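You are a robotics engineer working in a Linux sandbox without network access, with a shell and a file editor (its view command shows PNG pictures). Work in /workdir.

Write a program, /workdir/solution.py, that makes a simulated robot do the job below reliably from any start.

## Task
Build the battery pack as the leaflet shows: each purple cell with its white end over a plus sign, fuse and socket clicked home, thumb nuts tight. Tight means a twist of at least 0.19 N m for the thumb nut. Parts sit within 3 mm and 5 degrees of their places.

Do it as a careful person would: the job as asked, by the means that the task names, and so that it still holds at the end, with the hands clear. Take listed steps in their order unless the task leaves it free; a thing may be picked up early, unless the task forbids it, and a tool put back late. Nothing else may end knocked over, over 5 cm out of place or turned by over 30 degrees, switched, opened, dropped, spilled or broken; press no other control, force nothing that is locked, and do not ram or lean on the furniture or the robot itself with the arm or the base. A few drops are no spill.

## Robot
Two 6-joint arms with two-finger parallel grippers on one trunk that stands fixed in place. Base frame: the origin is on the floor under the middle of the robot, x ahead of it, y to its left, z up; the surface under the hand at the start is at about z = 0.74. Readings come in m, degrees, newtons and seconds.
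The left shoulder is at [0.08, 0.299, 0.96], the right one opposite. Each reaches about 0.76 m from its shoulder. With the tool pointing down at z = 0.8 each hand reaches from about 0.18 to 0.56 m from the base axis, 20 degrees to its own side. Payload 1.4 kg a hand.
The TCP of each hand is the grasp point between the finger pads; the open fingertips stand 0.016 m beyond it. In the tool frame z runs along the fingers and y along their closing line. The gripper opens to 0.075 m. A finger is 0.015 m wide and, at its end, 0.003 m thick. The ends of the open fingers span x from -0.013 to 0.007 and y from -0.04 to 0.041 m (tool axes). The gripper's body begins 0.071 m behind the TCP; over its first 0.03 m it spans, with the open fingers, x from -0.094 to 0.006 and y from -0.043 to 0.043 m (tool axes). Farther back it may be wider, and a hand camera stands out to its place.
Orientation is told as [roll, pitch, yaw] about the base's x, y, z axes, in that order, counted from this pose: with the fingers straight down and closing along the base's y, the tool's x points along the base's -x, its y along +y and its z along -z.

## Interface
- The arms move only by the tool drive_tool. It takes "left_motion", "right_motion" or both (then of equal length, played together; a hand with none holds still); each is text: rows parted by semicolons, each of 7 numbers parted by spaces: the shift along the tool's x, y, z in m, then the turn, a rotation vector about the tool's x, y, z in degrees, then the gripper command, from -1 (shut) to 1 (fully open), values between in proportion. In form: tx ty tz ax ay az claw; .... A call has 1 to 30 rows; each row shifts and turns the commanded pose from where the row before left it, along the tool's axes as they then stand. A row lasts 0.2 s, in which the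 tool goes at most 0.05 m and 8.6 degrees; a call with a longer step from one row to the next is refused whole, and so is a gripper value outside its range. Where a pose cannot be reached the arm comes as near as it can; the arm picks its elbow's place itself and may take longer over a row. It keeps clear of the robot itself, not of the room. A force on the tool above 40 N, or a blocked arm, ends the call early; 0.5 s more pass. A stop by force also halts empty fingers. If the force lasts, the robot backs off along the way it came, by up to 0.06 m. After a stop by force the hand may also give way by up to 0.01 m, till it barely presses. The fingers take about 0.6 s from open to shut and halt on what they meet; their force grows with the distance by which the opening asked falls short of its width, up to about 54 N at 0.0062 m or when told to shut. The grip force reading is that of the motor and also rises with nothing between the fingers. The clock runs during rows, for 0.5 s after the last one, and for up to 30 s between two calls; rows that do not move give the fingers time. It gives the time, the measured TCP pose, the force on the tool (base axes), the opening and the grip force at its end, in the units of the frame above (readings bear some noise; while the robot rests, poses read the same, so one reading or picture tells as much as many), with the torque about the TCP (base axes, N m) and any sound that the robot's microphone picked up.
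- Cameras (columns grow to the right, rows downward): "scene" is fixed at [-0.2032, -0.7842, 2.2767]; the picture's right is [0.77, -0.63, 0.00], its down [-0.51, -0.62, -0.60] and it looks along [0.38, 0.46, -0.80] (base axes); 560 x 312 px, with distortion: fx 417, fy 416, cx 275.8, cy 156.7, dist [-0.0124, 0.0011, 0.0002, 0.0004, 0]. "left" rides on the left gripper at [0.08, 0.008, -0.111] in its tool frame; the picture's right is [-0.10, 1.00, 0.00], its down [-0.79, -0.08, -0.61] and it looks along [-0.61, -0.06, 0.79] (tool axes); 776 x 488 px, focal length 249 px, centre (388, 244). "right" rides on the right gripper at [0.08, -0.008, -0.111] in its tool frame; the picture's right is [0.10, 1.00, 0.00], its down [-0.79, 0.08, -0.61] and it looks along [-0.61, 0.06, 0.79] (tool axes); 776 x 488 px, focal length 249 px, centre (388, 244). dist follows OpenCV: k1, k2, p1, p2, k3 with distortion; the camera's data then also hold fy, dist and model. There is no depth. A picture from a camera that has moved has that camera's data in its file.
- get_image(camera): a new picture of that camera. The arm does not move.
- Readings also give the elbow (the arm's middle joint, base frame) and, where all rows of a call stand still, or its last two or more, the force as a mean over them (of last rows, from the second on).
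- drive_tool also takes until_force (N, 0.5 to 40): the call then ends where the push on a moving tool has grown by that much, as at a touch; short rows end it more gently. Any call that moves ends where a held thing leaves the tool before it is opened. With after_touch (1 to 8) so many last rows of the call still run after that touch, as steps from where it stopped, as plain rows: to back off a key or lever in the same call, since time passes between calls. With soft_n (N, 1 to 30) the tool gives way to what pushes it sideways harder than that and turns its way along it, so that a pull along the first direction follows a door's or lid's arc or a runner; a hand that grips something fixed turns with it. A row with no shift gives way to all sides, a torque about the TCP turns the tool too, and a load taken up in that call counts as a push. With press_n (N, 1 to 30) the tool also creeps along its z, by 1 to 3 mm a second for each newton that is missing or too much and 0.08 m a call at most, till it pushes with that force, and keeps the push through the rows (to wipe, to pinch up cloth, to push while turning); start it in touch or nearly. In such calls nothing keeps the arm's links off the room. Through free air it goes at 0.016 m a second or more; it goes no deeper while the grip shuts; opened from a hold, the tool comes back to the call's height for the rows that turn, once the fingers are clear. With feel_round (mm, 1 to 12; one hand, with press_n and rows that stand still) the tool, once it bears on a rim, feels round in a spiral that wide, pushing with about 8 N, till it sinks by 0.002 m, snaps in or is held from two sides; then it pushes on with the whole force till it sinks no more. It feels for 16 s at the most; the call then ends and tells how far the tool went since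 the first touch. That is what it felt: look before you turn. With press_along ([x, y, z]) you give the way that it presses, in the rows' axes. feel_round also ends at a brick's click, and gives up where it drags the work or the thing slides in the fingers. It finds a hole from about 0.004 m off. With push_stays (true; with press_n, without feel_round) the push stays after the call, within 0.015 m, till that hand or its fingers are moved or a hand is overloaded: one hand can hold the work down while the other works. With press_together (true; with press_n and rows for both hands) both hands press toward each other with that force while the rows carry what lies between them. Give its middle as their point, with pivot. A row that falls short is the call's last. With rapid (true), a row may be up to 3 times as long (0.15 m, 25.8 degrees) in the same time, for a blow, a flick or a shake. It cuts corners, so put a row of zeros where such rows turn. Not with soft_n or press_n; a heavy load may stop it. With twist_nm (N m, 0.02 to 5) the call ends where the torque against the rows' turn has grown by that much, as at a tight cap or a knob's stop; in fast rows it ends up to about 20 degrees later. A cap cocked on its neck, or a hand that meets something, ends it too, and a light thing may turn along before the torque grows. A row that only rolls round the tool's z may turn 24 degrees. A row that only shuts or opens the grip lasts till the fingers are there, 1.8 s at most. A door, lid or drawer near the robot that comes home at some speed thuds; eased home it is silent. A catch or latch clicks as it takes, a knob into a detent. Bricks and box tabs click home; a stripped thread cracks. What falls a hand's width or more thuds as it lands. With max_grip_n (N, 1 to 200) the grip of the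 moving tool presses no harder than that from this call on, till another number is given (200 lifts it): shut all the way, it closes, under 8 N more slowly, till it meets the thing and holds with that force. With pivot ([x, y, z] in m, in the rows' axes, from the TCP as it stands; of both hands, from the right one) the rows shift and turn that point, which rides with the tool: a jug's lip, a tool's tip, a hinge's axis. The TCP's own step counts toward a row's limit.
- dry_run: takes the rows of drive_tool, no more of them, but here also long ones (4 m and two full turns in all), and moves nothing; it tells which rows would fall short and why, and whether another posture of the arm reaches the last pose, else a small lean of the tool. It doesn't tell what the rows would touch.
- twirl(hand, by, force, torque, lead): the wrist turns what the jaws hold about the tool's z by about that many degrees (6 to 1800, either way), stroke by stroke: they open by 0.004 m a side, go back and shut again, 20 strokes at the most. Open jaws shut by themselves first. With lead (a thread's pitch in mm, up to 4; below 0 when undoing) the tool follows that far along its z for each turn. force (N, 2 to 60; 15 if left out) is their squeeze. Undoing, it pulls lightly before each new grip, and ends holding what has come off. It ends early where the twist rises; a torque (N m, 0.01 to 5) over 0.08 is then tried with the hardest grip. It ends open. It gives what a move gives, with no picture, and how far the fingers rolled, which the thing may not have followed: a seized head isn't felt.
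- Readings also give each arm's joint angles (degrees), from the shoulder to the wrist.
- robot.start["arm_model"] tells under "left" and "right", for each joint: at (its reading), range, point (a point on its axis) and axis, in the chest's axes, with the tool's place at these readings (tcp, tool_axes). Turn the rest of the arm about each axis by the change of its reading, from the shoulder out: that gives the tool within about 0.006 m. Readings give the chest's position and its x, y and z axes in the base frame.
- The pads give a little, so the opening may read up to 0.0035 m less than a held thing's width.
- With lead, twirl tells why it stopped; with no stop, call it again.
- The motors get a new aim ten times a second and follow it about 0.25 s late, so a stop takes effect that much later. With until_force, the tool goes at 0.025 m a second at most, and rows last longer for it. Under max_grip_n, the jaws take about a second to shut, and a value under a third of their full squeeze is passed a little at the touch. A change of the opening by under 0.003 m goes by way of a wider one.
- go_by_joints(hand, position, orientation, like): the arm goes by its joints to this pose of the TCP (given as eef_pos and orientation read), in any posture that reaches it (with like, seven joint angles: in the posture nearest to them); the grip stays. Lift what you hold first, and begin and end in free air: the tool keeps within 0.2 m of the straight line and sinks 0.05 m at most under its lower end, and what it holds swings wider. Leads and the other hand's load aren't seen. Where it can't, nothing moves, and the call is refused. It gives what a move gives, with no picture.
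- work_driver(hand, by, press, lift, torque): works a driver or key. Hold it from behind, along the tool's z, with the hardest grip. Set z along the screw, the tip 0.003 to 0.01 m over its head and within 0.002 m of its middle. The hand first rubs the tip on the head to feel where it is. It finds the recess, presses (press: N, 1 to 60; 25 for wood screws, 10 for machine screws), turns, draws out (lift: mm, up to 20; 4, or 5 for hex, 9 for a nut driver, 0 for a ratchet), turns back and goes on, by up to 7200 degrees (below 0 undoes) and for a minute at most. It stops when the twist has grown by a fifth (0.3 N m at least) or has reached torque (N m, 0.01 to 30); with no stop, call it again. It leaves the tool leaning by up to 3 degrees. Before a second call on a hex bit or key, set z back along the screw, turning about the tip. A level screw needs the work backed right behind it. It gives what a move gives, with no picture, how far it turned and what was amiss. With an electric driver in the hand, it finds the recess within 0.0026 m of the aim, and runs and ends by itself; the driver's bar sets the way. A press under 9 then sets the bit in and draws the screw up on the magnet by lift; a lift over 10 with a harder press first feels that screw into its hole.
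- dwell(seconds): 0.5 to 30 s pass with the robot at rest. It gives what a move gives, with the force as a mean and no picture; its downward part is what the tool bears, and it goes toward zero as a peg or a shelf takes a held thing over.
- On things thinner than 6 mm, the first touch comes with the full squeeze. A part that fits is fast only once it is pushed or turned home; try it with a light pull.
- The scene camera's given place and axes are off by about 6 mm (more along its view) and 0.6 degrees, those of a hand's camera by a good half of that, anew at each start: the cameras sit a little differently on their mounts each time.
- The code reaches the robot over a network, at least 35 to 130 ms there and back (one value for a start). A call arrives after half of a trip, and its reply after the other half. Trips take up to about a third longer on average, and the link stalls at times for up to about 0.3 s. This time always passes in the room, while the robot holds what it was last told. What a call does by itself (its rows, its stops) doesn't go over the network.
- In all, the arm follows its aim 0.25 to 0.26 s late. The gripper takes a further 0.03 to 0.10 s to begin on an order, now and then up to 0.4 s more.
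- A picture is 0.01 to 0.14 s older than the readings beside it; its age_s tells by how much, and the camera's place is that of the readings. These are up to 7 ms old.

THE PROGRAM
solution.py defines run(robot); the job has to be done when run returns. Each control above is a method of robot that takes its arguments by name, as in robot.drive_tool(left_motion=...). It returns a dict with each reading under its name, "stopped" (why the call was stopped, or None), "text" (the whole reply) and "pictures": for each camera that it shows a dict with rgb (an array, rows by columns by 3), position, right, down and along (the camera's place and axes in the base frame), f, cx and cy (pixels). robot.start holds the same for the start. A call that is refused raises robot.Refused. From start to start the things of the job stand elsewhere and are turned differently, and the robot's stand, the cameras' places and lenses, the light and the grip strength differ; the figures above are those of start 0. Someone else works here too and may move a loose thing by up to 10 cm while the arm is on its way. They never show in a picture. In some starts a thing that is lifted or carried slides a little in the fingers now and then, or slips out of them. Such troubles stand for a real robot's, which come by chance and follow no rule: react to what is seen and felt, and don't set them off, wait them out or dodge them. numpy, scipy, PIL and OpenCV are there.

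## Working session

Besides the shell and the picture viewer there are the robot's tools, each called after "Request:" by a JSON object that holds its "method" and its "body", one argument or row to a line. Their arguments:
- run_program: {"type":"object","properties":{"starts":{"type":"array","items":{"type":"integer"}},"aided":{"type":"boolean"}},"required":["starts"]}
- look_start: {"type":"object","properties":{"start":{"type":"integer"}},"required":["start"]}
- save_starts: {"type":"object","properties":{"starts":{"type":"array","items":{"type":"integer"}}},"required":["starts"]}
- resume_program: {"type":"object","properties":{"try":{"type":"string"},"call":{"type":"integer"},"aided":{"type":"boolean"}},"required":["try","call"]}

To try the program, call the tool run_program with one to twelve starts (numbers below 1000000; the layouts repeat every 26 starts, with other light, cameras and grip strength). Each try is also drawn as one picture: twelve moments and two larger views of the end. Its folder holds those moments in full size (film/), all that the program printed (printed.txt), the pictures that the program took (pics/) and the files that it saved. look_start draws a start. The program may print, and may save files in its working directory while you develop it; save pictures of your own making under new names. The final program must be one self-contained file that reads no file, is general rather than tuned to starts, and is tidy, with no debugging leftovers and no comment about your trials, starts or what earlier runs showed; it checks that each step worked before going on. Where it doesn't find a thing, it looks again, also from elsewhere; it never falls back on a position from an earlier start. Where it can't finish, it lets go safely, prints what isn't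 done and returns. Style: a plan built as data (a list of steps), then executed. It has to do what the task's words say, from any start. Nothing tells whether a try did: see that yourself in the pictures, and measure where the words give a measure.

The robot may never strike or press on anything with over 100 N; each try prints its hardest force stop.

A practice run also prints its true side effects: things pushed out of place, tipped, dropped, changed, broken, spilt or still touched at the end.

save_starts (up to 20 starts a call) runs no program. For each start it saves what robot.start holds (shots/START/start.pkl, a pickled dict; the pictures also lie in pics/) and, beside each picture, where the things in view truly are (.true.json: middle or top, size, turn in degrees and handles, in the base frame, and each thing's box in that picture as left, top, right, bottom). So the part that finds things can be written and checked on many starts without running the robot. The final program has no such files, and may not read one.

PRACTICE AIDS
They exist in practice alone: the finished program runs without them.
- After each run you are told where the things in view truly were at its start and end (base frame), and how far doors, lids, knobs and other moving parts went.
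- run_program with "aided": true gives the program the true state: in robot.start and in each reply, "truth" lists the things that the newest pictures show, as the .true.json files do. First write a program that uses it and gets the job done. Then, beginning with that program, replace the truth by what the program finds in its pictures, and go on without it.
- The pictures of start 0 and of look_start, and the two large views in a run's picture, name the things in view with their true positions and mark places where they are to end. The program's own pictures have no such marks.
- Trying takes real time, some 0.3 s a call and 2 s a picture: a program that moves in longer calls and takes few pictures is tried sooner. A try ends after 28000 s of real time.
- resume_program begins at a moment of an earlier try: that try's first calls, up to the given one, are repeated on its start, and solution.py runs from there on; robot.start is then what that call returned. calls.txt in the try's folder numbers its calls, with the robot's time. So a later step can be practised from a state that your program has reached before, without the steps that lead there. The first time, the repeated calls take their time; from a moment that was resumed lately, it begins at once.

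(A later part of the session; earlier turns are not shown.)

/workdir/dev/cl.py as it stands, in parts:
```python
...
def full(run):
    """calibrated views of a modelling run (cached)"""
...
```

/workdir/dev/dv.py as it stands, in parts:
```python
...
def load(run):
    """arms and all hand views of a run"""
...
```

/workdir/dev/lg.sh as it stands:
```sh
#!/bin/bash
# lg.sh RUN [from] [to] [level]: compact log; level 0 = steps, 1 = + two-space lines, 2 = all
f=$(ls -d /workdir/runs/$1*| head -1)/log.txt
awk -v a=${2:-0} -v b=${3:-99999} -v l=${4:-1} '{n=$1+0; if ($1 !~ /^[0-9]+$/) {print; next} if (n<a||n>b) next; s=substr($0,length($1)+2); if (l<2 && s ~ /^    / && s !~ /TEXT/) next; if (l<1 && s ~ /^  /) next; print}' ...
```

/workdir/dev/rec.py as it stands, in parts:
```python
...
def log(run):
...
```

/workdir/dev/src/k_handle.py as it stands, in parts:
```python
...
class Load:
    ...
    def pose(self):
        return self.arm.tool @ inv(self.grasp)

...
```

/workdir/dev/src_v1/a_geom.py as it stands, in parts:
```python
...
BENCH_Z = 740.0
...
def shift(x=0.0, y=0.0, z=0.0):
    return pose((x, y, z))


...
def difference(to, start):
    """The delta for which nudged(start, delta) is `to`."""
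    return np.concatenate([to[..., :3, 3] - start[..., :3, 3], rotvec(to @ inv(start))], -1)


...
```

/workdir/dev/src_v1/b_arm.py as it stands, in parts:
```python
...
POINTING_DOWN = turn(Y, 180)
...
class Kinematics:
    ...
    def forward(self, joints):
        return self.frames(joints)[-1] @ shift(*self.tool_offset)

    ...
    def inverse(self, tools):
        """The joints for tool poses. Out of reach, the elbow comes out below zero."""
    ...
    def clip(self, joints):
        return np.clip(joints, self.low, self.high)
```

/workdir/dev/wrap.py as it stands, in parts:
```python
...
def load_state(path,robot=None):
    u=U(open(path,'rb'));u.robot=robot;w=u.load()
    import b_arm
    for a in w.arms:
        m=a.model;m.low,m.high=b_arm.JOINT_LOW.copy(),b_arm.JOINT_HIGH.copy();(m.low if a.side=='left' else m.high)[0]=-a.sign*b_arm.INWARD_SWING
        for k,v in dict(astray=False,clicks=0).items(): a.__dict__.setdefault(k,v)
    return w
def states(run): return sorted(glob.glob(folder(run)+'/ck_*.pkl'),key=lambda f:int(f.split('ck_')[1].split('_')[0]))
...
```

```bash
cd /workdir/dev; ./lg.sh 028 582 700 2 | grep -v "^ \|^g_sc"; cat > tr.py <<'E'
"""python tr.py RUN n0 from to name: truth of the moving thing of that name, call by call"""
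import rec,sys,numpy as np
L=rec.log(sys.argv[1]);n0=int(sys.argv[2]);last=[];out=[]
for k,(name,kw,r) in enumerate(L):
    T=[(*[round(c*1000) for c in t['centre']],int(t['yaw']),t['tilt']) for t in r.get('truth',[]) if sys.argv[5] in t['name']]
    new=[t for t in T if t not in last]
    if int(sys.argv[3])<=n0+k<=int(sys.argv[4]) and new and len(new)<3: out.append('%d:'%(n0+k)+' '.join('%d,%d,%d y%d t%d'%(t[0],t[1],t[2]-740,t[3],t[4]) for t in new))
    last=T or last
print(' | '.join(out))
E
python tr.py 028_start7 86 582 700 cell
```

```text
582 housing 0.71 441 1 err [-0.6 -2 0.6 -0.4 0.1 -0.2]
582 seat 0.61 miss 0.74 1.19 [0.1 -0.1 0.6 0.3 1 -0.2]
582 truth (([433., -94., 26]), -90.0, 0) seat [425.2 -99.8 25.6]
582 ===== cell 1 t 912 cpu 41
582 plan first 0.12 last 3.68 direct 4.19
582 move cell [376 97 13] right w 18.40 open 32.40 skew 0.00 cost 0.12 joints [52 63 43 62 11 52] direct
586 hover 0.88 100 [1.3 -0.9 -1.3 0 0 0.1]
588 settle 2.19 1.02
590 settle 0.43 0.03
591 down [-0.5 0 -0.1 0.1 0 -0.1] [-0.9 -0.4 0.4]
592 gap 20.50 of 18.40
596 housing 0.70 700 1 err [0.5 -1.4 0 0.1 0.2 0.1]
596 held [0.63, 0.63, 0.66] 0 76 [-0.9 -0.1 0.5 -0.1 0 -0.5] [-0.6 -0.1 0 -0.1 0 -0.4] gap 16.90
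596 line-up 1.49 0.64 release [-0.1 -4 8.5 0 0 0 ] 22.80
598 settle 0.27 0.35
599 housing 0.70 688 1 err [0.7 -1.8 0.1 0.1 0.2 0.1]
599 held [0.63, 0.63, 0.62] 0 76 [-0.1 0.1 0.2 0 0.1 -0.1] [0 0 -0.1 0 0.1 0 ] gap 16.90
599 line-up 0.73 0.34 release [-0.1 -4 8.5 0 0 0 ] 22.80
600 down 18.84 [-0.4 0.7 3 0.1 0.2 -0.1] [0 -1.8 5.6]
601 down 9.42 [1.2 2.5 5.1 0.6 0 0 ] [-0.8 -1.9 8 ]
604 wiggle -2.68 [-2.4 -0.8 3.1]
605 down 0.00 [-0.1 4 5.2 1.1 0.1 0 ] [-0.5 -0.2 0.5]
608 wiggle -3.93 [-2.7 -2 0.9]
609 down 0.00 [0.9 1.4 0.3 0.5 -0.2 0 ] [-2.3 -1.7 0.8]
610 housing 0.64 635 1 err [0.4 -1.8 -0.2 0.1 0.3 0 ]
610 held [0.37, 0.37, 0.6] 2 55 [-0.6 0 -4.7 0 15.2 0.1] [-1.3 0.1 -3.6 0 15.1 0.2] gap 16.90
610 inserted 13.05 [1.4 1 4.4 1 14.7 2.1]
614 housing 0.67 623 1 err [-0.6 -0.3 0.6 0 0.1 0.2]
614 held [0.54, 0.54, 0.53, 0.29, 0.54, 0.47, 0.15] 0 73 [0.2 0.1 -1 0.1 1 0.2] [-0.3 0.1 -0.2 0.1 0.8 0.2] gap 16.90
614 line-up 1.80 3.10 release [-0.1 -4 8.5 0 0 0 ] 22.80
616 settle 0.34 0.99
617 housing 0.67 648 1 err [-0.3 -1 0.4 0 0.1 0.1]
617 held [0.52, 0.52, 0.52, 0.39, 0.53, 0.51, 0.14] 0 76 [0.8 -0.1 -1.2 0 0.3 0.1] [0 0 -0.1 0 0.1 0.1] gap 16.90
617 line-up 0.78 1.15 release [-0.1 -4 8.5 0 0 0 ] 22.80
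618 down 19.57 [3.6 0.4 3.1 0.4 -1.1 -0.2] [0.8 -0.5 4.4]
619 down 9.79 [8.6 3.2 9.4 1 -2.4 -0.4] [-6.9 -3.7 12.7]
622 wiggle 1.53 [-0.8 -0.7 4.4]
623 down 7.60 [11.6 4.1 11.6 1.1 -3.3 -1.3] [-3.6 -3.5 12.5]
626 wiggle 2.46 [-2.4 -2.2 2.7]
627 down 7.57 [12.9 4.7 11.9 1.2 -3.5 -1.5] [-2.6 -1 10.8]
631 housing 0.61 636 1 err [-0.1 -0.7 0.3 -0.1 0.1 0 ]
631 held [0.53, 0.53, 0.53, 0.42, 0.54, 0.43, 0.22] 0 76 [0.6 0 -0.8 -0.1 -0.2 -0.1] [0 0 0.1 -0.1 -0.3 -0.1] gap 16.90
631 line-up 1.35 0.86 release [-0.1 -4 8.5 0 0 0 ] 22.80
633 settle 0.92 0.11
634 housing 0.59 645 1 err [0.3 -1.6 0.4 0 0.2 0.1]
634 held [0.53, 0.53, 0.53, 0.32, 0.53, 0.41, 0.13] 0 76 [0.6 0 -0.9 0 0.2 0 ] [0 0 0 0 0 0] gap 16.90
634 line-up 1.78 0.18 release [-0.1 -4 8.5 0 0 0 ] 22.80
636 settle 0.94 0.11
637 housing 0.59 639 1 err [0.6 -1.6 -0.1 -0.1 0.1 -0.1]
637 held [0.52, 0.52, 0.53, 0.37, 0.53, 0.39, 0.13] 0 77 [1 0 -1.4 0 0.3 0 ] [0.1 0 -0.1 0 0.1 0 ] gap 16.90
637 line-up 1.38 0.52 release [-0.1 -4 8.5 0 0 0 ] 22.80
638 down 19.32 [3 2.9 3.6 0.6 -0.8 0.3] [-0.8 -0.1 4.8]
639 down 9.66 [8.3 3.9 10 0.9 -2.2 0 ] [-4.7 -3.1 13.1]
642 wiggle 2.22 [0.9 1.2 4.4]
643 down 7.81 [11.2 5 11.9 1 -3.1 -0.5] [-2.2 -2.1 10.9]
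646 wiggle 2.18 [1.9 0.5 3.2]
647 down 7.87 [12.2 4.5 11.9 1.2 -3.3 -0.6] [-3.5 -1.2 12.6]
648 TROUBLE the cell 1 does not go in
652 held [0.7, 0.7, 0.7] 0 74 [-0.6 0 1.1 0 -0.5 0 ] [-0.1 0 0.3 0 -0.5 0 ] gap 16.90
655 plan first 0.96 last 3.68 direct 4.29
655 move cell [555 -120 9] right w 18.40 open 32.40 skew 0 cost 0.11 joints [25 65 39 61 -1 -51] direct
658 hover 0.71 104 [-2.5 -0.9 0.2 0 0 0.2]
660 settle 2.02 1.03
662 settle 0.77 0.93
663 down [-0.7 0.6 -0.8 -0.1 0.3 -0.3] [-4.5 -1.1 1.2]
664 gap 16.70 of 18.40
668 housing 0.62 700 1 err [0.1 0.7 -0.3 0.2 0.1 0.1]
668 held [0.68, 0.69, 0.68] 1 73 [-0.6 0.2 2 0 0.5 0.1] [0.5 0.1 0.3 0 0.4 0.1] gap 16.70
668 line-up 3.63 0.24 release [-0.1 -4 8.5 0 0 0 ] 22.80
670 settle 0.74 1.06
671 housing 0.62 700 1 err [0 0.9 0 0.2 0.1 0.2]
671 held [0.64, 0.64, 0.65] 0 71 [-1.2 -0.1 1.9 0 0.2 -0.3] [0 -0.2 0.1 0 0 -0.3] gap 16.70
671 line-up 0.99 1.36 release [-0.1 -4 8.5 0 0 0 ] 22.80
672 down 18.34 [-1.9 0.1 4.3 0.3 0.5 0.3] [-1.2 -1 6.7]
675 wiggle -0.78 [-4 -1.9 5.9]
676 down 9.31 [5.2 6.8 10.1 1.8 -1.2 -0.6] [-0.5 -1.8 16.5]
679 wiggle 1.19 [-2.9 -1.9 7.6]
680 down 7.73 [6.7 6.8 10.9 1.8 -1.7 -0.4] [-0.3 -2.6 18.1]
684 housing 0.65 700 1 err [0.3 0.5 -0.4 0 0 0.1]
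684 held [0.68, 0.68, 0.66] 0 73 [-0.3 0.1 0.7 0 0.1 0 ] [0.1 0 -0.1 0 -0.1 0 ] gap 16.70
684 line-up 2.94 0.56 release [-0.1 -4 8.5 0 0 0 ] 22.80
686 settle 1.12 0.86
687 housing 0.64 700 1 err [0.3 0.5 -0.5 0 0 0.1]
687 held [0.67, 0.67, 0.68] 0 71 [-1 0 1.5 0 -0.2 -0.1] [-0.1 0 0.1 0 -0.2 0 ] gap 16.70
687 line-up 0.96 0.79 release [-0.1 -4 8.5 0 0 0 ] 22.80
688 down 18.67 [1.2 1 3.7 0.1 -0.5 -0.4] [2.3 -0.5 10.4]
689 down 9.34 [1.7 2.4 6.2 0.5 -0.5 -0.3] [-4.9 -2.7 11.5]
692 wiggle -5.76 [-2.7 -1.3 0.6]
693 down 5.79 [0.4 0.3 0.5 -0.3 0 -0.2] [-1 -0.1 0.4]
694 down 0.00 [0.6 1.1 0.8 0 0.1 -0.1] [-0.1 1.1 1 ]
695 housing 0.69 617 1 err [0.7 -1 -0.3 0 0.1 0 ]
695 held [0.46, 0.47, 0.52, 0.52, 0.45, 0.55, 0.4] 1 36 [0.5 0.3 -2.1 0 -0.1 0.1] [-0.7 0.2 -0.6 0 -0.1 0.1] gap 16.70
695 inserted 1.40 [0.9 2.7 1.3 0 -0.1 -0.1]
698 housing 0.72 700 1 err [1.6 -2.2 1.7 0.2 0 0 ]
698 seat 0.78 miss 1.13 0.92 [0.2 -0.6 -0.9 0 0 0.8]
698 truth (([469., -17., 19]), -90.0, 24) seat [463.3 -22.8 18.8]
698 ===== bar t 1211 cpu 81

594:466,-22,68 y-91 t5 301,148,13 y-91 t0 | 595:467,-21,56 y-91 t6 | 597:469,-19,64 y-90 t6 | 598:467,-20,56 y-90 t6 | 599:468,-20,56 y-90 t6 | 600:468,-20,51 y-90 t6 | 601:470,-19,46 y-90 t11 | 602:471,-18,46 y-90 t12 | 603:470,-17,44 y-90 t15 | 604:470,-18,44 y-91 t15 | 605:469,-18,38 y-91 t18 | 606:469,-19,33 y-90 t18 | 607:469,-20,32 y-89 t17 | 608:469,-19,33 y-90 t18 | 611:469,-23,56 y-90 t18 | 612:464,-21,65 y-89 t7 | 613:466,-20,54 y-89 t7 | 615:469,-19,68 y-90 t7 | 616:467,-20,57 y-90 t7 | 618:471,-19,51 y-90 t8 | 619:476,-16,49 y-90 t9 | 620:477,-16,49 y-90 t9 | 621:478,-16,49 y-90 t10 | 622:478,-16,49 y-91 t9 | 623:480,-16,49 y-91 t10 | 624:481,-16,49 y-91 t10 | 625:477,-16,49 y-91 t10 | 626:478,-16,50 y-91 t9 | 627:482,-16,49 y-91 t10 | 628:467,-22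,61 y-91 t8 | 629:470,-19,68 y-91 t8 | 630:468,-20,57 y-91 t8 | 632:468,-17,66 y-90 t8 | 633:467,-18,56 y-90 t8 | 635:468,-18,67 y-90 t8 | 636:466,-20,56 y-90 t7 | 638:471,-17,51 y-90 t8 | 639:477,-16,49 y-90 t9 | 641:478,-16,49 y-90 t10 | 642:479,-16,49 y-91 t9 | 643:481,-15,49 y-90 t9 | 645:477,-15,49 y-90 t10 | 646:479,-16,49 y-91 t9 | 647:482,-15,49 y-90 t10 | 648:468,-23,61 y-90 t8 | 649:469,-26,91 y-90 t8 | 650:564,-110,55 y-17 t2 | 651:561,-111,39 y-16 t1 | 653:560,-111,10 y-16 t0 | 654:560,-111,9 y-16 t0 | 664:558,-111,9 y-16 t4 | 665:556,-112,31 y-16 t4 | 666:472,-22,65 y-90 t11 | 667:471,-22,55 y-90 t11 | 669:470,-19,62 y-90 t12 | 670:468,-20,54 y-90 t12 | 672:467,-19,51 y-90 t13 | 673:466,-19,51 y-90 t13 | 674:471,-13,50 y-90 t14 | 675:474,-11,50 y-91 t14 | 676:474,-11,50 y-90 t14 | 678:473,-11,49 y-89 t15 | 679:477,-12,49 y-91 t14 | 680:477,-11,49 y-90 t14 | 681:466,-17,58 y-90 t13 | 682:468,-17,64 y-90 t13 | 683:467,-17,56 y-90 t13 | 684:468,-17,56 y-90 t13 | 685:471,-18,67 y-91 t12 | 686:468,-20,54 y-91 t11 | 688:471,-19,50 y-91 t12 | 689:471,-17,44 y-90 t15 | 690:471,-16,44 y-91 t16 | 691:470,-15,43 y-90 t17 | 692:469,-18,36 y-90 t16 | 693:469,-18,32 y-90 t16 | 694:469,-17,27 y-90 t16 | 696:469,-17,19 y-90 t24
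```

```bash
cd /workdir/dev; cat wrap.py s2.py; cat src/b_arm.py src/i_survey.py; cat /workdir/solution.py
```

```text
"""dev wrapper: recording, checkpoints, overlays"""
import os;os.environ.setdefault('OMP_NUM_THREADS','1');os.environ.setdefault('OPENBLAS_NUM_THREADS','1')
import sys; sys.path[:0]=['/workdir/dev/src','/workdir/dev']
import pickle,time,glob,json,io
import numpy as np,cv2
cv2.setNumThreads(1)
import a_geom,e_parts,c_vision
from a_geom import *
from rec import Recorder,folder
np.set_printoptions(suppress=True,precision=1,linewidth=200,legacy='1.25')
KINDS={k.name:k for k in vars(e_parts).values() if isinstance(k,e_parts.Kind)}
class P(pickle.Pickler):
    def persistent_id(s,o):
        if isinstance(o,e_parts.Kind): return o.name
        if type(o).__name__ in('Recorder','Replay'): return 'robot'
        if isinstance(o,c_vision.View): return 'none'
class U(pickle.Unpickler):
    def persistent_load(s,i): return s.robot if i=='robot' else None if i=='none' else KINDS[i]
def load_state(path,robot=None):
    u=U(open(path,'rb'));u.robot=robot;w=u.load()
    import b_arm
    for a in w.arms:
        m=a.model;m.low,m.high=b_arm.JOINT_LOW.copy(),b_arm.JOINT_HIGH.copy();(m.low if a.side=='left' else m.high)[0]=-a.sign*b_arm.INWARD_SWING
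        for k,v in dict(astray=False,clicks=0).items(): a.__dict__.setdefault(k,v)
    return w
def states(run): return sorted(glob.glob(folder(run)+'/ck_*.pkl'),key=lambda f:int(f.split('ck_')[1].split('_')[0]))
def crop(v,c,half,size=300):
    e=v.camera[:3,3];z=unit(c-e);x=unit(np.cross(z,v.camera[:3,1]));y=np.cross(z,x);d=np.linalg.norm(c-e)
    g=(np.arange(size)+.5)/size*2-1
    px=v.project(c+half*g[None,:,None]*x+half*g[:,None,None]*y).astype('f')
    def proj(Q):
        Q=Q-e;Q=Q*d/(Q@z)[...,None];return np.stack([(Q@x/half+1)*size/2-.5,(Q@y/half+1)*size/2-.5],-1)
    return np.ascontiguousarray(cv2.remap(v.rgb,px[...,0],px[...,1],cv2.INTER_CUBIC)),proj
def install(robot,verbose=False):
    t0=time.time();os.makedirs('dbg',exist_ok=True);out=open('log.txt','w');count=[0]
    def fmt(a): return ' '.join('%.2f'%x if isinstance(x,(float,np.floating)) else str(x) for x in a)
    def log(*a): out.write('%d %s\n'%(robot.n,fmt(a)));out.flush()
    def show(label,view,centre,half,fits):
        im,proj=crop(view,np.array(centre,float),half,400)
        for k,(e,at) in enumerate(fits):
            if len(e.points):
                for p,w,d in zip(proj(apply(at,e.points)),e.weight,e.misses(at)):
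                    if np.abs(p).max()<1000: cv2.circle(im,tuple((p*16).astype(int)),10,((0,255,0),(0,255,255))[k%2] if w>.3 and abs(d)<.7 else (255,0,255),-1,cv2.LINE_AA,4)
        cv2.putText(im,'%d %s'%(robot.n,label),(3,14),0,.5,(255,255,0),1,cv2.LINE_AA);count[0]+=1
        cv2.imwrite('dbg/%04d_%03d.jpg'%(robot.n,count[0]),im[...,::-1],[1,92])
    def checkpoint(state,label):
        P(open('ck_%d_%s.pkl'%(robot.n,label.replace(' ','')),'wb')).dump(state);log('=====',label,'t',int(time.time()-t0),'cpu',int(time.process_time()))
    a_geom.HOOKS.update(log=log,show=show,checkpoint=checkpoint)
    if verbose: a_geom.HOOKS['note']=log
from wrap import *
from k_handle import *
import traceback
def begin(robot,cls):
    """fresh start, or the state of the checkpoint named in resume.json"""
    n=0;path=None
    if robot.start['clock']>1:
        R=json.load(open('/workdir/dev/resume.json'));path=min(list(R)[::-1],key=lambda f:round(abs(R[f]-robot.start["clock"]),1));n=int(path.split('ck_')[1].split('_')[0])
    robot=Recorder(robot,n);install(robot)
    if not path: w=cls(robot);w.survey();w.done={};return w
    w=load_state(path,robot);w.__class__=cls
    for a in w.arms: a.robot=robot;a.read(robot.start)
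    return w
def run(robot):
    w=begin(robot,Handler)
    try:
      for seat in SEATS[:14]+SEATS[14:15]:
        seat.housing=w.housing
        if seat.name in w.done: continue
        checkpoint(w,seat.name)
        th=min([t for t in w.scene.things if t.kind is seat.kind and t not in w.done.values()],key=lambda t:np.linalg.norm(t.place-seat.place))
        for k in range(5):
            try:
                if th.score<.75 or th.kind in(SOCKET,FUSE,BOARD): w.inspect(th)
                m=plan_move(w.scene,w.arms,th,seat);w.take(m)
                if m.spare is not None: w.set_down(m.spare);th.score=.8;continue
                w.insert(seat);w.check_seat(m.arm,seat,th);break
            except Trouble as e:
                log('TROUBLE',e)
                if w.load: raise
        w.done[seat.name]=th
    except Exception: log(traceback.format_exc());print(traceback.format_exc()[-300:])
    checkpoint(w,'end')
from a_geom import *  # dev

# ---------------------------------------------------------------- kinematics
# Joints, in degrees: swing, shoulder, elbow, wrist pitch, wrist side, roll.

JOINT_LOW = np.array([-110.0, -70, 11, -68, -80, -114])
JOINT_HIGH = np.array([110.0, 110, 155, 98, 80, 114])
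INWARD_SWING = 68.0
JOINT_AXES = (Z, Y, Y, Y, X, Z)
LINK_MASSES = ((1, 0.8, (0, 0, 132)), (2, 1.0, (0, 0, 126)), (3, 0.8, (0, 0, 37)), (5, 0.7, (4, 0, 67)))
OFFSET_SPREAD = np.array([1.0, 1.5, 1.5, 2, 2, 4])
USUAL_GIVE = np.array([0, 0.05, 0.1, 0.7, 0.7, 0])
GIVE_SPREAD = np.array([0.01, 0.06, 0.15, 0.4, 0.4, 0.3])
POINTING_DOWN = turn(Y, 180)


def tool_pose(place, yaw=0.0, forward=0.0, roll=0.0):
    """A tool pose: fingers down, then rolled, tipped forward and turned about the vertical."""
    return shift(*place) @ turn(Z, yaw) @ turn(Y, -forward) @ turn(X, roll) @ POINTING_DOWN


class Kinematics:
    def __init__(self, start, side):
        model = start["arm_model"][side]
        points = np.array(model["point"]) * 1000
        foot, shoulder, _, elbow, wrist, cross, roll = points
        roll_axis = unit(np.array(model["axis"][6]))
        centre = roll + roll_axis * ((cross - roll) @ roll_axis)
        self.foot = np.r_[foot[:2], shoulder[2] - BENCH_Z] + np.array(start["chest position"]) * 1000
        self.lengths = np.linalg.norm([(shoulder - foot) * [1, 1, 0], elbow - shoulder,
                                       wrist - elbow, centre - wrist], axis=1)
        self.tool_offset = np.array(model["tool_axes"]) @ (np.array(model["tcp"]) * 1000 - centre)
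        self.links = [shift(*self.foot), shift(x=self.lengths[0]),
                      *(shift(z=length) for length in self.lengths[1:]), np.eye(4)]
        self.low, self.high = JOINT_LOW.copy(), JOINT_HIGH.copy()
        (self.low if side == "left" else self.high)[0] = -np.sign(self.foot[1]) * INWARD_SWING

    def frames(self, joints):
        frames, frame = [], np.eye(4)
        for i, (link, axis) in enumerate(zip(self.links, JOINT_AXES)):
            frame = frame @ link @ turn(axis, joints[..., i])
            frames.append(frame)
        return frames

    def forward(self, joints):
        return self.frames(joints)[-1] @ shift(*self.tool_offset)

    def weight_torques(self, joints):
        frames = self.frames(joints)
        torques = np.zeros(joints.shape)
        for link, mass, middle in LINK_MASSES:
            place = frames[link] @ np.r_[middle, 1.0]
            for i in range(1, link + 1):
                lever, axis = place - frames[i][..., 3], frames[i][..., :3, :3] @ JOINT_AXES[i]
                torques[..., i] += mass * 0.00981 * (lever[..., 0] * axis[..., 1] - lever[..., 1] * axis[..., 0])
        return torques

    def inverse(self, tools):
        """The joints for tool poses. Out of reach, the elbow comes out below zero."""
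        offset, upper, fore, link = self.lengths
        axes = tools[..., :3, :3]
        centre = tools[..., :3, 3] - axes @ self.tool_offset - self.foot
        swing = np.arctan2(centre[..., 1], centre[..., 0])
        cos, sin = np.cos(swing)[..., None], np.sin(swing)[..., None]
        radial = cos * axes[..., 0, :] + sin * axes[..., 1, :]
        lateral = cos * axes[..., 1, :] - sin * axes[..., 0, :]
        pitch = np.arctan2(radial[..., 2], axes[..., 2, 2]) % (2 * np.pi)
        side = -np.arcsin(np.clip(lateral[..., 2], -1, 1))
        roll = np.arctan2(lateral[..., 0], lateral[..., 1])
        out = np.hypot(centre[..., 0], centre[..., 1]) - offset - link * np.sin(pitch)
        up = centre[..., 2] - link * np.cos(pitch)
        stretch = (out ** 2 + up ** 2 - upper ** 2 - fore ** 2) / (2 * upper * fore)
        elbow = np.arccos(np.clip(stretch, -1, 1))
        shoulder = np.arctan2(out, up) - np.arctan2(fore * np.sin(elbow), upper + fore * np.cos(elbow))
        wrist = pitch - shoulder - elbow
        elbow = elbow - np.maximum(stretch - 1, 0)
        return np.degrees(np.stack([swing, shoulder, elbow, wrist, side, roll], -1))

    def slack(self, joints):
        """Degrees left to the nearest joint limit; below zero beyond it."""
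        return np.minimum(joints - self.low, self.high - joints).min(-1)

    def clip(self, joints):
        return np.clip(joints, self.low, self.high)
from h_find import *  # dev

# ---------------------------------------------------------------- looking round

# Rows of places for the first look round: x, and how far the hand tips forward.
NEAR_ROWS = ((250, -8), (370, 0))
FAR_ROWS = ((470, 15), (520, 30))
WORK_DEPTH = 300.0
SWEEP_YS = {"left": (410, 200, 0), "right": (-500, -290, -90)}
INVENTORY = ({MAT: 1, TRAY: 1}, {BAR: 1, LID: 1},
             {RED_PLATE: 1, BLUE_PLATE: 1, CELL: 8, FUSE: 1, NUT: 4, SOCKET: 1, BOARD: 1})
JOINT_WEIGHTS = np.array([2, 1.5, 1, 1, 1, 0.7])


def spot_housing(views):
    """The view that shows the housing best, and the fit to it."""
    matches = [(*match, view) for view in views for match in
               Overhead([view], (300, -420), (720, 320)).search(HOUSING_PATTERN, np.arange(-20, 21, 2), 1, 0)]
    fits = [(view, fit_housing(view, at, 0.75)) for _, at, view in sorted(matches, key=lambda match: -match[0])[:3]]
    note("   spot", [(round(f.share, 2), f.count, f.pose[:3, 3].round()) for v, f in fits])  # dev
    fits = [(view, fit) for view, fit in fits if fit.share > 0.5 and fit.support > 150]
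    return max(fits, key=lambda pair: pair[1].share * pair[1].support, default=None)


class Lookout:
    """Moves the arms about with empty hands, and keeps the scene true to what their cameras show."""

    def __init__(self, robot):
        self.arms = [Arm(robot, side) for side in ("left", "right")]
        self.scene, self.housing, self.working, self.area = Scene(), None, None, None

    def go(self, arm, joints, opening=FULL_GAP, points=None, skip=()):
        """Takes an arm to a joint pose, once the other arm is out of its way. The points are those that need room."""
        if self.working not in (None, arm):
            self.park()
        self.working = arm
        points = hand_points(opening) if points is None else points
        if arm.astray:
            arm.get_bearings()
        if opening > arm.opening + 5 and self.scene.clearance(arm.tool, points, skip)[0] < 8:
            arm.follow(self.scene.raised(arm, arm.aim - arm.lag, arm.tool[2, 3] + 40))
        arm.opening = opening
        if not arm.follow(self.scene.way(arm, joints, points, skip), 36):
            raise Trouble("the %s arm was stopped on its way: %s" % (arm.side, arm.stopped))

    def park(self):
        arm = self.working
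        if arm:
            self.go(arm, arm.joints_for(tool_pose((230, 470 * arm.sign, 230), 40 * arm.sign)))
            self.working = None

    def sweep(self, arm, rows, farthest=np.inf, aside=0.0):
        """Pictures from rows of places high above the bench; each is drawn back till it is in reach."""
        views = []
        for k, y in enumerate(np.add(SWEEP_YS[arm.side], aside)):
            for x, forward in rows[::(-1) ** k]:
                yaw = 0.4 * heading((x, y) - arm.model.foot[:2])
                joints = arm.joints_for(np.array([tool_pose((min(x, farthest) - back, y, 190), yaw, forward)
                                                  for back in range(0, 200, 10)]))
                easy = arm.model.slack(joints) > 6
                if easy.any():
                    self.go(arm, joints[easy.argmax()], (75, 50, 25, 8)[len(views) % 4], hand_points(FULL_GAP))
                    views.append(arm.look())
        return views

    def first_look(self, arm):
        """An arm's first pictures. Gives them, how well its camera's seat is known, and its best sight of the housing."""
        views = self.sweep(arm, NEAR_ROWS)
        arm.balance, information = colour_balance(views), measure_mount(arm, views)
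        for view in views:
            arm.situate(view)
        glimpse = Scene()
        glimpse.chart(views, 0)
        for aside in (0, -70 * arm.sign, 70 * arm.sign):
            views += self.sweep(arm, FAR_ROWS, glimpse.corner[0] + WORK_DEPTH, aside)
            sighting = spot_housing(views)
            if sighting:
                return views, information, sighting
        raise Trouble("the housing was not found")

    def circle_housing(self, arm, seen):
        """Pictures of the housing from postures as unlike as can be, to each other and to those seen from."""
        options = np.vstack([self.scene.viewpoints(arm, apply(self.housing.pose, (0, y, 15)),
                                                   [(40, 0, 70), (45, 0, 130), (50, 0, 200)])[0] for y in (-90, 0, 90)])
        chosen, views = [], []
        for _ in range(9):
            apart = np.linalg.norm((options[:, None] - (seen + chosen)) * JOINT_WEIGHTS, axis=2).min(1)
            chosen.append(options[apart.argmax()])
        while chosen:
            self.go(arm, chosen.pop(np.abs(chosen - arm.joints).sum(1).argmin()))
            views.append(arm.look())
        return views

    def survey(self):
        """Calibrates the arms and finds all things. Gives the side of the plus sign in each of the cells' places."""
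        views, mounts, sightings = zip(*map(self.first_look, self.arms))
        views, first = sum(views, []), sightings[0][1].pose
        calibration = Calibration(self.arms, dict(zip(self.arms, mounts)),
                                  shift(*first[:2, 3], JIG_LIFT) @ turn(Z, heading(first[:3, 0])))
        for view, fit in sightings:
            calibration.add(view, fit)
        calibration.take(views)
        self.housing = Thing(CASE, calibration.housing)
        self.scene.things.append(self.housing)
        self.scene.chart(views, TALLEST_PART)
        self.area = (self.scene.corner[0] - 40, WHOLE_BENCH[0][1]), (self.housing.place[0] + 190, self.scene.corner[1] + 40)
        for arm in self.arms[::-1]:
            views += self.circle_housing(arm, [view.joints for view in views if view.arm is arm])
        calibration.take(views)
        self.housing.pose = calibration.housing
        log("H", self.housing.place, heading(self.housing.pose[:3, 0]), [(len(calibration.sightings[a]), np.sqrt((calibration.misses(a) ** 2).mean()).round(2), round(a.sharpness, 2)) for a in self.arms])  # dev
        overhead = Overhead(views, *self.area)
        for wanted in INVENTORY * 2:
            find(self.scene, overhead, wanted)
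        self.scene.things += [Thing(RACK, thing.pose) for thing in self.scene.things
                              if thing.kind in (RED_PLATE, BLUE_PLATE) and thing.place[2] > 18]
        self.scene.chart(views, 0)
        log("found", len(self.scene.things), " ".join("%s%.2f" % (t.kind.name[:3], t.score) for t in self.scene.things))  # dev
        self.views = views  # dev
        dark = overhead.share((BLACK, DARK), 12)
        marks = apply(self.housing.pose, grid((22, 26, -22, -26), CELL_YS, 0)).reshape(2, 2, -1, 3)
        log("marks", dark[overhead.cells(marks)].mean(1).round(2).tolist())  # dev
        return np.where(np.subtract(*dark[overhead.cells(marks)].mean(1)) > 0, 1, -1)
import sys; sys.path.insert(0,'/workdir/dev')
import main
def run(robot): main.run(robot,skip=(3,4,5,6,7,8,9),last=16)
```

```bash
cd /workdir/dev; ls /workdir/runs | tr '\n' ' '; cat > j1.py <<'E'
from wrap import *
from d_hand import *
import rec
def data(run,state=None):
    L=rec.log(run);st=L[0][2];out={}
    if 'arm_model' not in st: return {}
    for side in('left','right'):
        K=Kinematics(st,side)
        def told(r): return pose(np.array(r[side+'_eef_pos'])*1000-BENCH_Z*Z,Rotation.from_euler('xyz',r[side+'_orientation'],degrees=True).as_matrix())@POINTING_DOWN
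        T=told(st);ok=st['clock']<1;R=[]
        if state: w=load_state(state);T=K.forward([a for a in w.arms if a.side==side][0].aim);ok=True
        for n,(name,kw,r) in enumerate(L[1:]):
            if name=='go_by_joints' and kw['hand']==side:
                T=pose(np.array(kw['position'])*1000-BENCH_Z*Z,Rotation.from_euler('xyz',kw['orientation'],degrees=True).as_matrix())@POINTING_DOWN;ok=True
                R.append((n,K.inverse(T)[None],K.inverse(told(r)),np.array(r[side+'_wrist_force']),True,0))
            if name=='drive_tool' and side+'_motion' in kw:
                A=[]
                for row in kw[side+'_motion'].split(';'):
                    v=np.array(row.split(),float);T=T@pose(v[:3]*1000,Rotation.from_rotvec(np.radians(v[3:6])).as_matrix());A.append(K.inverse(T))
                if r['stopped'] or 'press_n' in kw or 'out of reach' in r['text']: T=told(r);ok=False
                R.append((n,np.array(A),K.inverse(told(r)),np.array(r[side+'_wrist_force']),ok,'until_force' in kw))
        out[side]=(K,R)
    return out
if __name__=='__main__':
    D={}
    for run in sorted(glob.glob('/workdir/runs/01[78]*')): D[run]=data(run)
    D['028']=data('028_start7',states('028_start7')[0])
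    pickle.dump(D,open('jd.pkl','wb'))
    for run in D:
        for side,(K,R) in D[run].items():
            last=None;dirn=np.zeros(6);E=[]
            for n,A,q,F,ok,uf in R:
                if last is not None:
                    P=np.vstack([last,A]);ref=P[-1];mv=np.zeros(6)
                    E.append((q-A[-1],ok))
                last=A[-1]
            e=np.array([x for x,o in E if o]);print(run[-10:],side,len(e),e.mean(0).round(2).tolist(),e.std(0).round(2).tolist())
E
python j1.py
```

```text
002_start1 003_start0 004_start5 005_start5 006_start5 007_start5 008_start0 009_start2 009_start5 010_start4 011_start4 012_start4 013_start4 014_start0 014_start4 014_start5 015_start0 015_start2 015_start4 015_start5 016_start0 016_start1 016_start2 016_start3 017_start0 017_start2 017_start3 017_start4 017_start6 017_start7 018_start1 018_start7 019_start7 020_start7 021_start7 022_start7 023_start7 024_start7 025_start7 026_start7 027_start7 028_start7 017_start0 left 21 [-0.02, 0.08, -0.23, 0.1, -0.03, -0.03] [0.07, 0.39, 0.72, 0.65, 0.62, 0.51]
017_start0 right 21 [-0.03, -0.12, 0.31, -0.07, 0.07, -0.01] [0.08, 0.46, 0.58, 0.73, 0.6, 0.7]
017_start2 left 5 [-0.02, -0.11, 0.13, -0.09, -0.23, 0.23] [0.08, 0.22, 0.14, 0.42, 0.35, 0.43]
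017_start2 right 0 nan nan
017_start3 left 12 [-0.0, 0.18, -0.18, 0.14, -0.16, 0.13] [0.09, 0.28, 0.45, 0.53, 0.43, 0.56]
017_start3 right 21 [0.02, -0.11, 0.1, 0.27, -0.02, -0.01] [0.14, 0.36, 0.4, 0.69, 0.64, 0.68]
017_start4 left 21 [0.03, 0.16, -0.52, 0.32, 0.18, 0.22] [0.08, 0.54, 0.77, 0.8, 0.53, 0.58]
017_start4 right 21 [-0.09, -0.03, -0.06, 0.33, -0.08, -0.02] [0.08, 0.36, 0.37, 0.47, 0.52, 0.59]
017_start6 left 12 [-0.09, 0.11, 0.02, -0.07, -0.1, -0.01] [0.16, 0.27, 0.45, 0.65, 0.45, 0.55]
017_start6 right 17 [-0.03, -0.04, 0.15, 0.0, -0.07, -0.18] [0.12, 0.3, 0.29, 0.67, 0.5, 0.45]
017_start7 left 21 [-0.05, -0.09, 0.22, -0.05, -0.07, 0.0] [0.08, 0.44, 0.57, 0.74, 0.63, 0.55]
017_start7 right 21 [0.02, -0.03, -0.03, 0.13, -0.05, -0.27] [0.15, 0.3, 0.28, 0.7, 0.52, 0.63]
018_start1 left 41 [-0.11, 0.0, -0.07, 0.1, -0.05, -0.17] [0.1, 0.32, 0.44, 0.54, 0.48, 0.52]
018_start1 right 54 [0.05, -0.09, 0.13, 0.12, 0.02, -0.06] [0.1, 0.34, 0.37, 0.64, 0.64, 0.55]
018_start7 left 170 [-0.07, 0.39, -0.31, 0.01, -0.1, 0.07] [0.11, 0.44, 0.67, 0.73, 0.52, 0.44]
018_start7 right 143 [-0.12, -0.01, -0.05, 0.1, 0.01, -0.2] [0.15, 0.46, 0.56, 0.66, 0.39, 0.48]
028 left 495 [0.22, -0.14, 0.22, -0.63, 0.37, 0.47] [0.33, 0.73, 0.86, 0.81, 0.69, 0.65]
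028 right 277 [0.13, -0.17, 0.09, -0.09, -0.02, 0.14] [0.14, 0.5, 0.51, 0.85, 0.48, 0.59]/workdir/dev/j1.py:37: RuntimeWarning: Mean of empty slice.
  e=np.array([x for x,o in E if o]);print(run[-10:],side,len(e),e.mean(0).round(2).tolist(),e.std(0).round(2).tolist())
numpy/_core/_methods.py:144: RuntimeWarning: invalid value encountered in scalar divide
  ret = ret.dtype.type(ret / rcount)
numpy/_core/_methods.py:222: RuntimeWarning: Degrees of freedom <= 0 for slice
  ret = _var(a, axis=axis, dtype=dtype, out=out, ddof=ddof,
numpy/_core/_methods.py:180: RuntimeWarning: invalid value encountered in divide
  arrmean = um.true_divide(arrmean, div, out=arrmean,
numpy/_core/_methods.py:214: RuntimeWarning: invalid value encountered in scalar divide
  ret = ret.dtype.type(ret / rcount)
```

```bash
cd /workdir/dev; cat > j2.py <<'E'
import pickle,numpy as np,sys
from wrap import *
from d_hand import *
import matplotlib
E
python -c "import matplotlib" 2>&1 | tail -1; cat > j2.py <<'E'
from wrap import *
from d_hand import *
D=pickle.load(open('jd.pkl','rb'))
# for each call: per joint, signed travel since last reversal (capped), error
def feats(R):
    last=None;play=np.zeros(6);out=[]
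    for n,A,q,F,ok,uf in R:
        P=A if last is None else np.vstack([last,A])
        for d in np.diff(P,axis=0): play=np.clip(play+d,-1.0,1.0)
        step=(P[-1]-P[0]);last=A[-1]
        if ok and np.abs(F).max()<5: out.append((n,play.copy(),q-A[-1],step,A[-1],uf,len(A)))
    return out
img=np.full((900,1500,3),255,np.uint8)
for r,(run,side) in enumerate([('/workdir/runs/018_start7','left'),('/workdir/runs/018_start7','right'),('028','right')]):
    K,R=D[run][side];Fs=feats(R)
    for j in range(6):
        x0,y0=j*250+125,r*300+150
        cv2.line(img,(x0-120,y0),(x0+120,y0),(200,200,200));cv2.line(img,(x0,y0-140),(x0,y0+140),(200,200,200))
        for y in(-1,1): cv2.line(img,(x0-120,y0+70*y),(x0+120,y0+70*y),(230,230,230))
        for n,p,e,step,a,uf,m in Fs:
            x=p[j]*50+(np.sign(p[j])*min(abs(step[j]),20)*3 if abs(p[j])>.99 else 0)
            cv2.circle(img,(int(x0+x),int(y0-70*e[j])),2,(0,0,255) if uf else (255,0,0),-1)
cv2.imwrite('/workdir/v/a.png',img)
E
python j2.py
```

```text
ModuleNotFoundError: No module named 'matplotlib'
```

View /workdir/v/a.png

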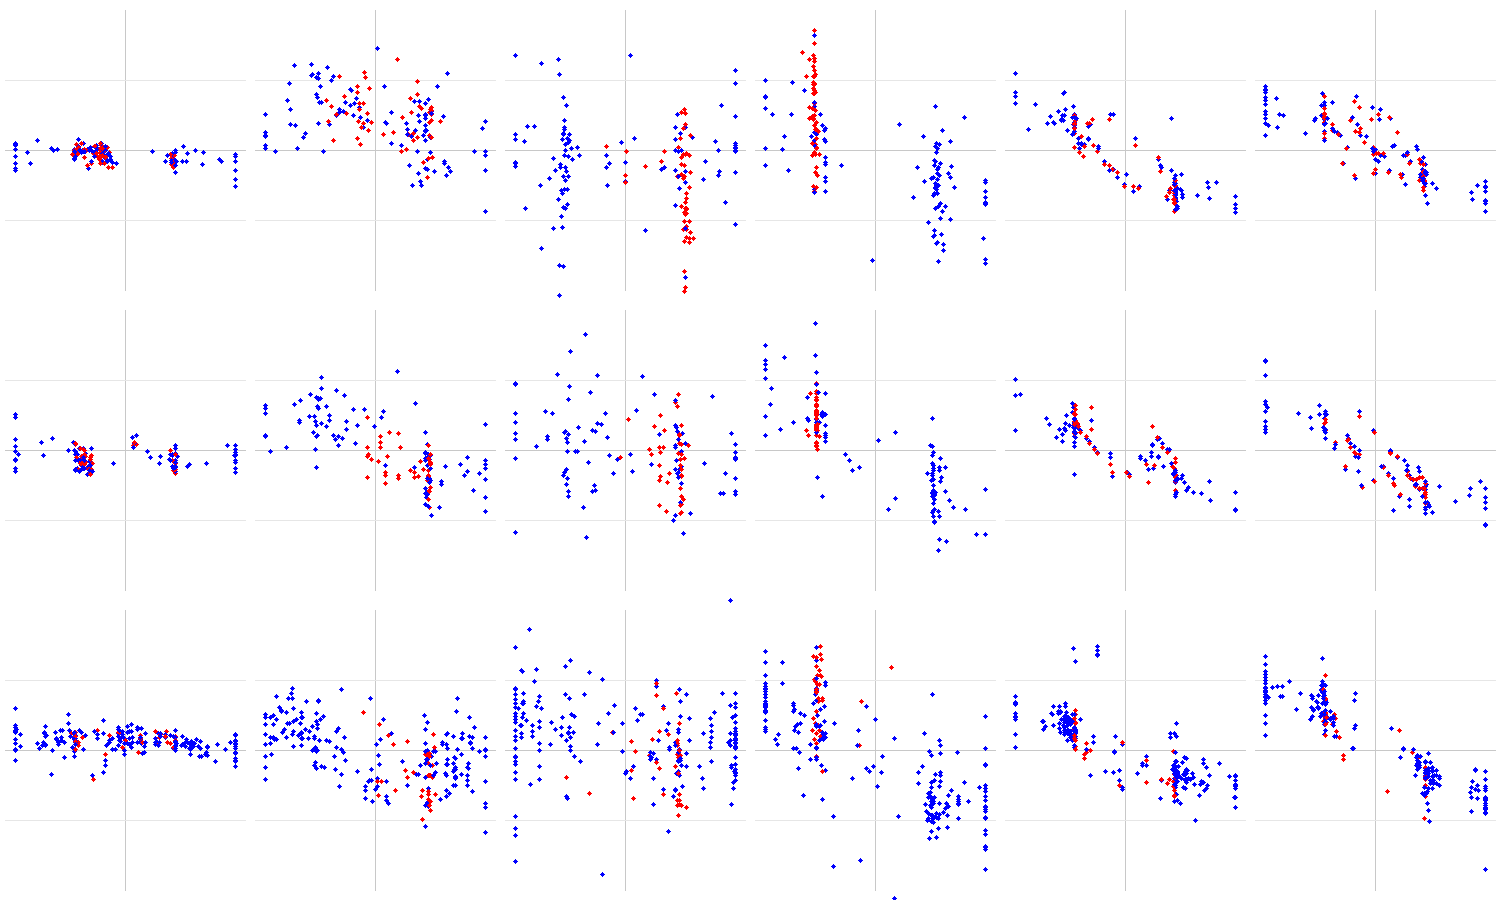

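```bash
cd /workdir/dev; cat > j3.py <<'E'
from wrap import *
from d_hand import *
from scipy.optimize import least_squares
D=pickle.load(open('jd.pkl','rb'))
TIPP=np.array([0,0,14.])
def prep(K,R):
    P=np.vstack([r[1] for r in R]);ends=np.cumsum([len(r[1]) for r in R])-1
    q=np.array([r[2] for r in R]);good=np.array([r[4] and np.abs(r[3]).max()<6 for r in R])
    A=P[ends];near=np.r_[False,np.linalg.norm(np.diff(K.forward(A)[:,:3,3],axis=0),axis=1)<45]
    pair=good&np.r_[False,good[:-1]]&near&np.r_[False,np.abs(np.diff(A,axis=0)).max(1)>.2]
    return K,np.diff(P,axis=0,prepend=P[:1]),ends,A,q,pair
def state(dP,d,kind):
    s=np.zeros(6);out=np.empty_like(dP)
    for i,x in enumerate(dP):
        if kind==0: s=np.clip(s+x/d,-1,1)
        else: g=np.sign(x);s=g+(s-g)*np.exp(-np.abs(x)/d)
        out[i]=s
    return out
def res(p,S,kind):
    K,dP,ends,A,q,pair=S
    pred=A-p[:6]*state(dP,np.abs(p[6:])+1e-3,kind)[ends]
    e=difference(K.forward(q)@shift(*TIPP),K.forward(pred)@shift(*TIPP))*[1,1,1,57,57,57]
    return np.diff(e,axis=0,prepend=e[:1])[pair]
for run,side in [('/workdir/runs/018_start7','left'),('/workdir/runs/018_start7','right'),('028','left'),('028','right')]:
    S=prep(*D[run][side]);r0=res(np.r_[np.zeros(6),np.ones(6)],S,0);print(run[-10:],side,len(r0),'none',np.sqrt((r0**2).mean(0)).round(2).tolist(),np.median(np.abs(r0),0).round(2).tolist())
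    for kind in(0,1):
        f=least_squares(lambda p:np.r_[res(p,S,kind).ravel(),(p[6:]-.4)*.5],np.r_[.05,.2,.2,.5,.5,.5,np.full(6,.4)],loss='soft_l1',f_scale=.4,diff_step=.02,max_nfev=12)
        r=res(f.x,S,kind);print('   ',kind,f.x.round(2).tolist(),np.sqrt((r**2).mean(0)).round(2).tolist(),np.median(np.abs(r),0).round(2).tolist())
E
time python j3.py
```

```text
018_start7 left 127 none [2.72, 2.06, 3.3, 0.52, 0.67, 0.28] [2.14, 1.57, 2.24, 0.39, 0.52, 0.09]
    0 [0.01, 0.25, 0.1, 0.5, 0.53, 0.24, 0.27, -0.27, 0.18, 0.83, 0.56, 0.3] [1.18, 0.94, 2.22, 0.22, 0.26, 0.19] [0.88, 0.58, 1.21, 0.12, 0.18, 0.08]
    1 [0.01, 0.26, 0.11, 0.56, 0.57, 0.39, 0.56, -0.26, 0.11, 1.18, 0.72, 0.7] [1.16, 0.92, 2.19, 0.22, 0.26, 0.16] [0.89, 0.55, 1.23, 0.11, 0.18, 0.08]
018_start7 right 102 none [1.68, 1.1, 4.7, 0.25, 0.47, 0.2] [1.16, 0.75, 4.27, 0.11, 0.2, 0.09]
    0 [0.01, 0.34, 0.1, 0.48, 0.18, 0.99, 0.44, 0.48, 0.7, 0.77, 0.26, 1.14] [0.79, 0.7, 1.15, 0.16, 0.19, 0.12] [0.51, 0.41, 0.76, 0.07, 0.12, 0.07]
    1 [-0.01, 0.36, 0.11, 0.53, 0.17, 0.83, 0.11, 0.49, 0.59, 1.03, 0.26, 1.18] [0.79, 0.7, 1.2, 0.16, 0.19, 0.12] [0.56, 0.4, 0.84, 0.08, 0.11, 0.08]
028 left 284 none [1.98, 2.0, 3.47, 0.56, 0.49, 0.38] [1.39, 1.2, 2.2, 0.31, 0.33, 0.12]
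    0 [0.09, 0.29, 0.12, 0.47, 0.54, 0.4, 0.58, 0.36, -0.11, 0.4, 0.36, 0.32] [1.41, 1.2, 1.88, 0.28, 0.33, 0.17] [0.83, 0.74, 1.03, 0.15, 0.18, 0.09]
    1 [0.07, 0.32, 0.15, 0.54, 0.56, 0.55, 0.14, 0.56, -0.21, 0.92, 0.44, 0.53] [1.31, 1.16, 1.86, 0.27, 0.31, 0.16] [0.71, 0.71, 1.15, 0.14, 0.15, 0.08]
028 right 118 none [2.06, 1.44, 3.68, 0.29, 0.63, 0.54] [1.08, 0.91, 3.09, 0.15, 0.29, 0.17]
    0 [0.14, 0.3, 0.09, 0.51, 0.44, 0.56, 1.02, 0.47, 0.01, 0.56, 0.59, 0.47] [1.55, 1.01, 1.38, 0.24, 0.38, 0.21] [0.66, 0.57, 0.68, 0.12, 0.14, 0.1]
    1 [0.06, 0.31, 0.11, 0.57, 0.41, 0.58, -0.15, 0.6, -0.0, 0.84, 0.44, 0.59] [1.52, 0.97, 1.41, 0.24, 0.37, 0.21] [0.75, 0.61, 0.7, 0.11, 0.15, 0.1]
real	0m18.243s
user	0m18.122s
sys	0m0.097s
```

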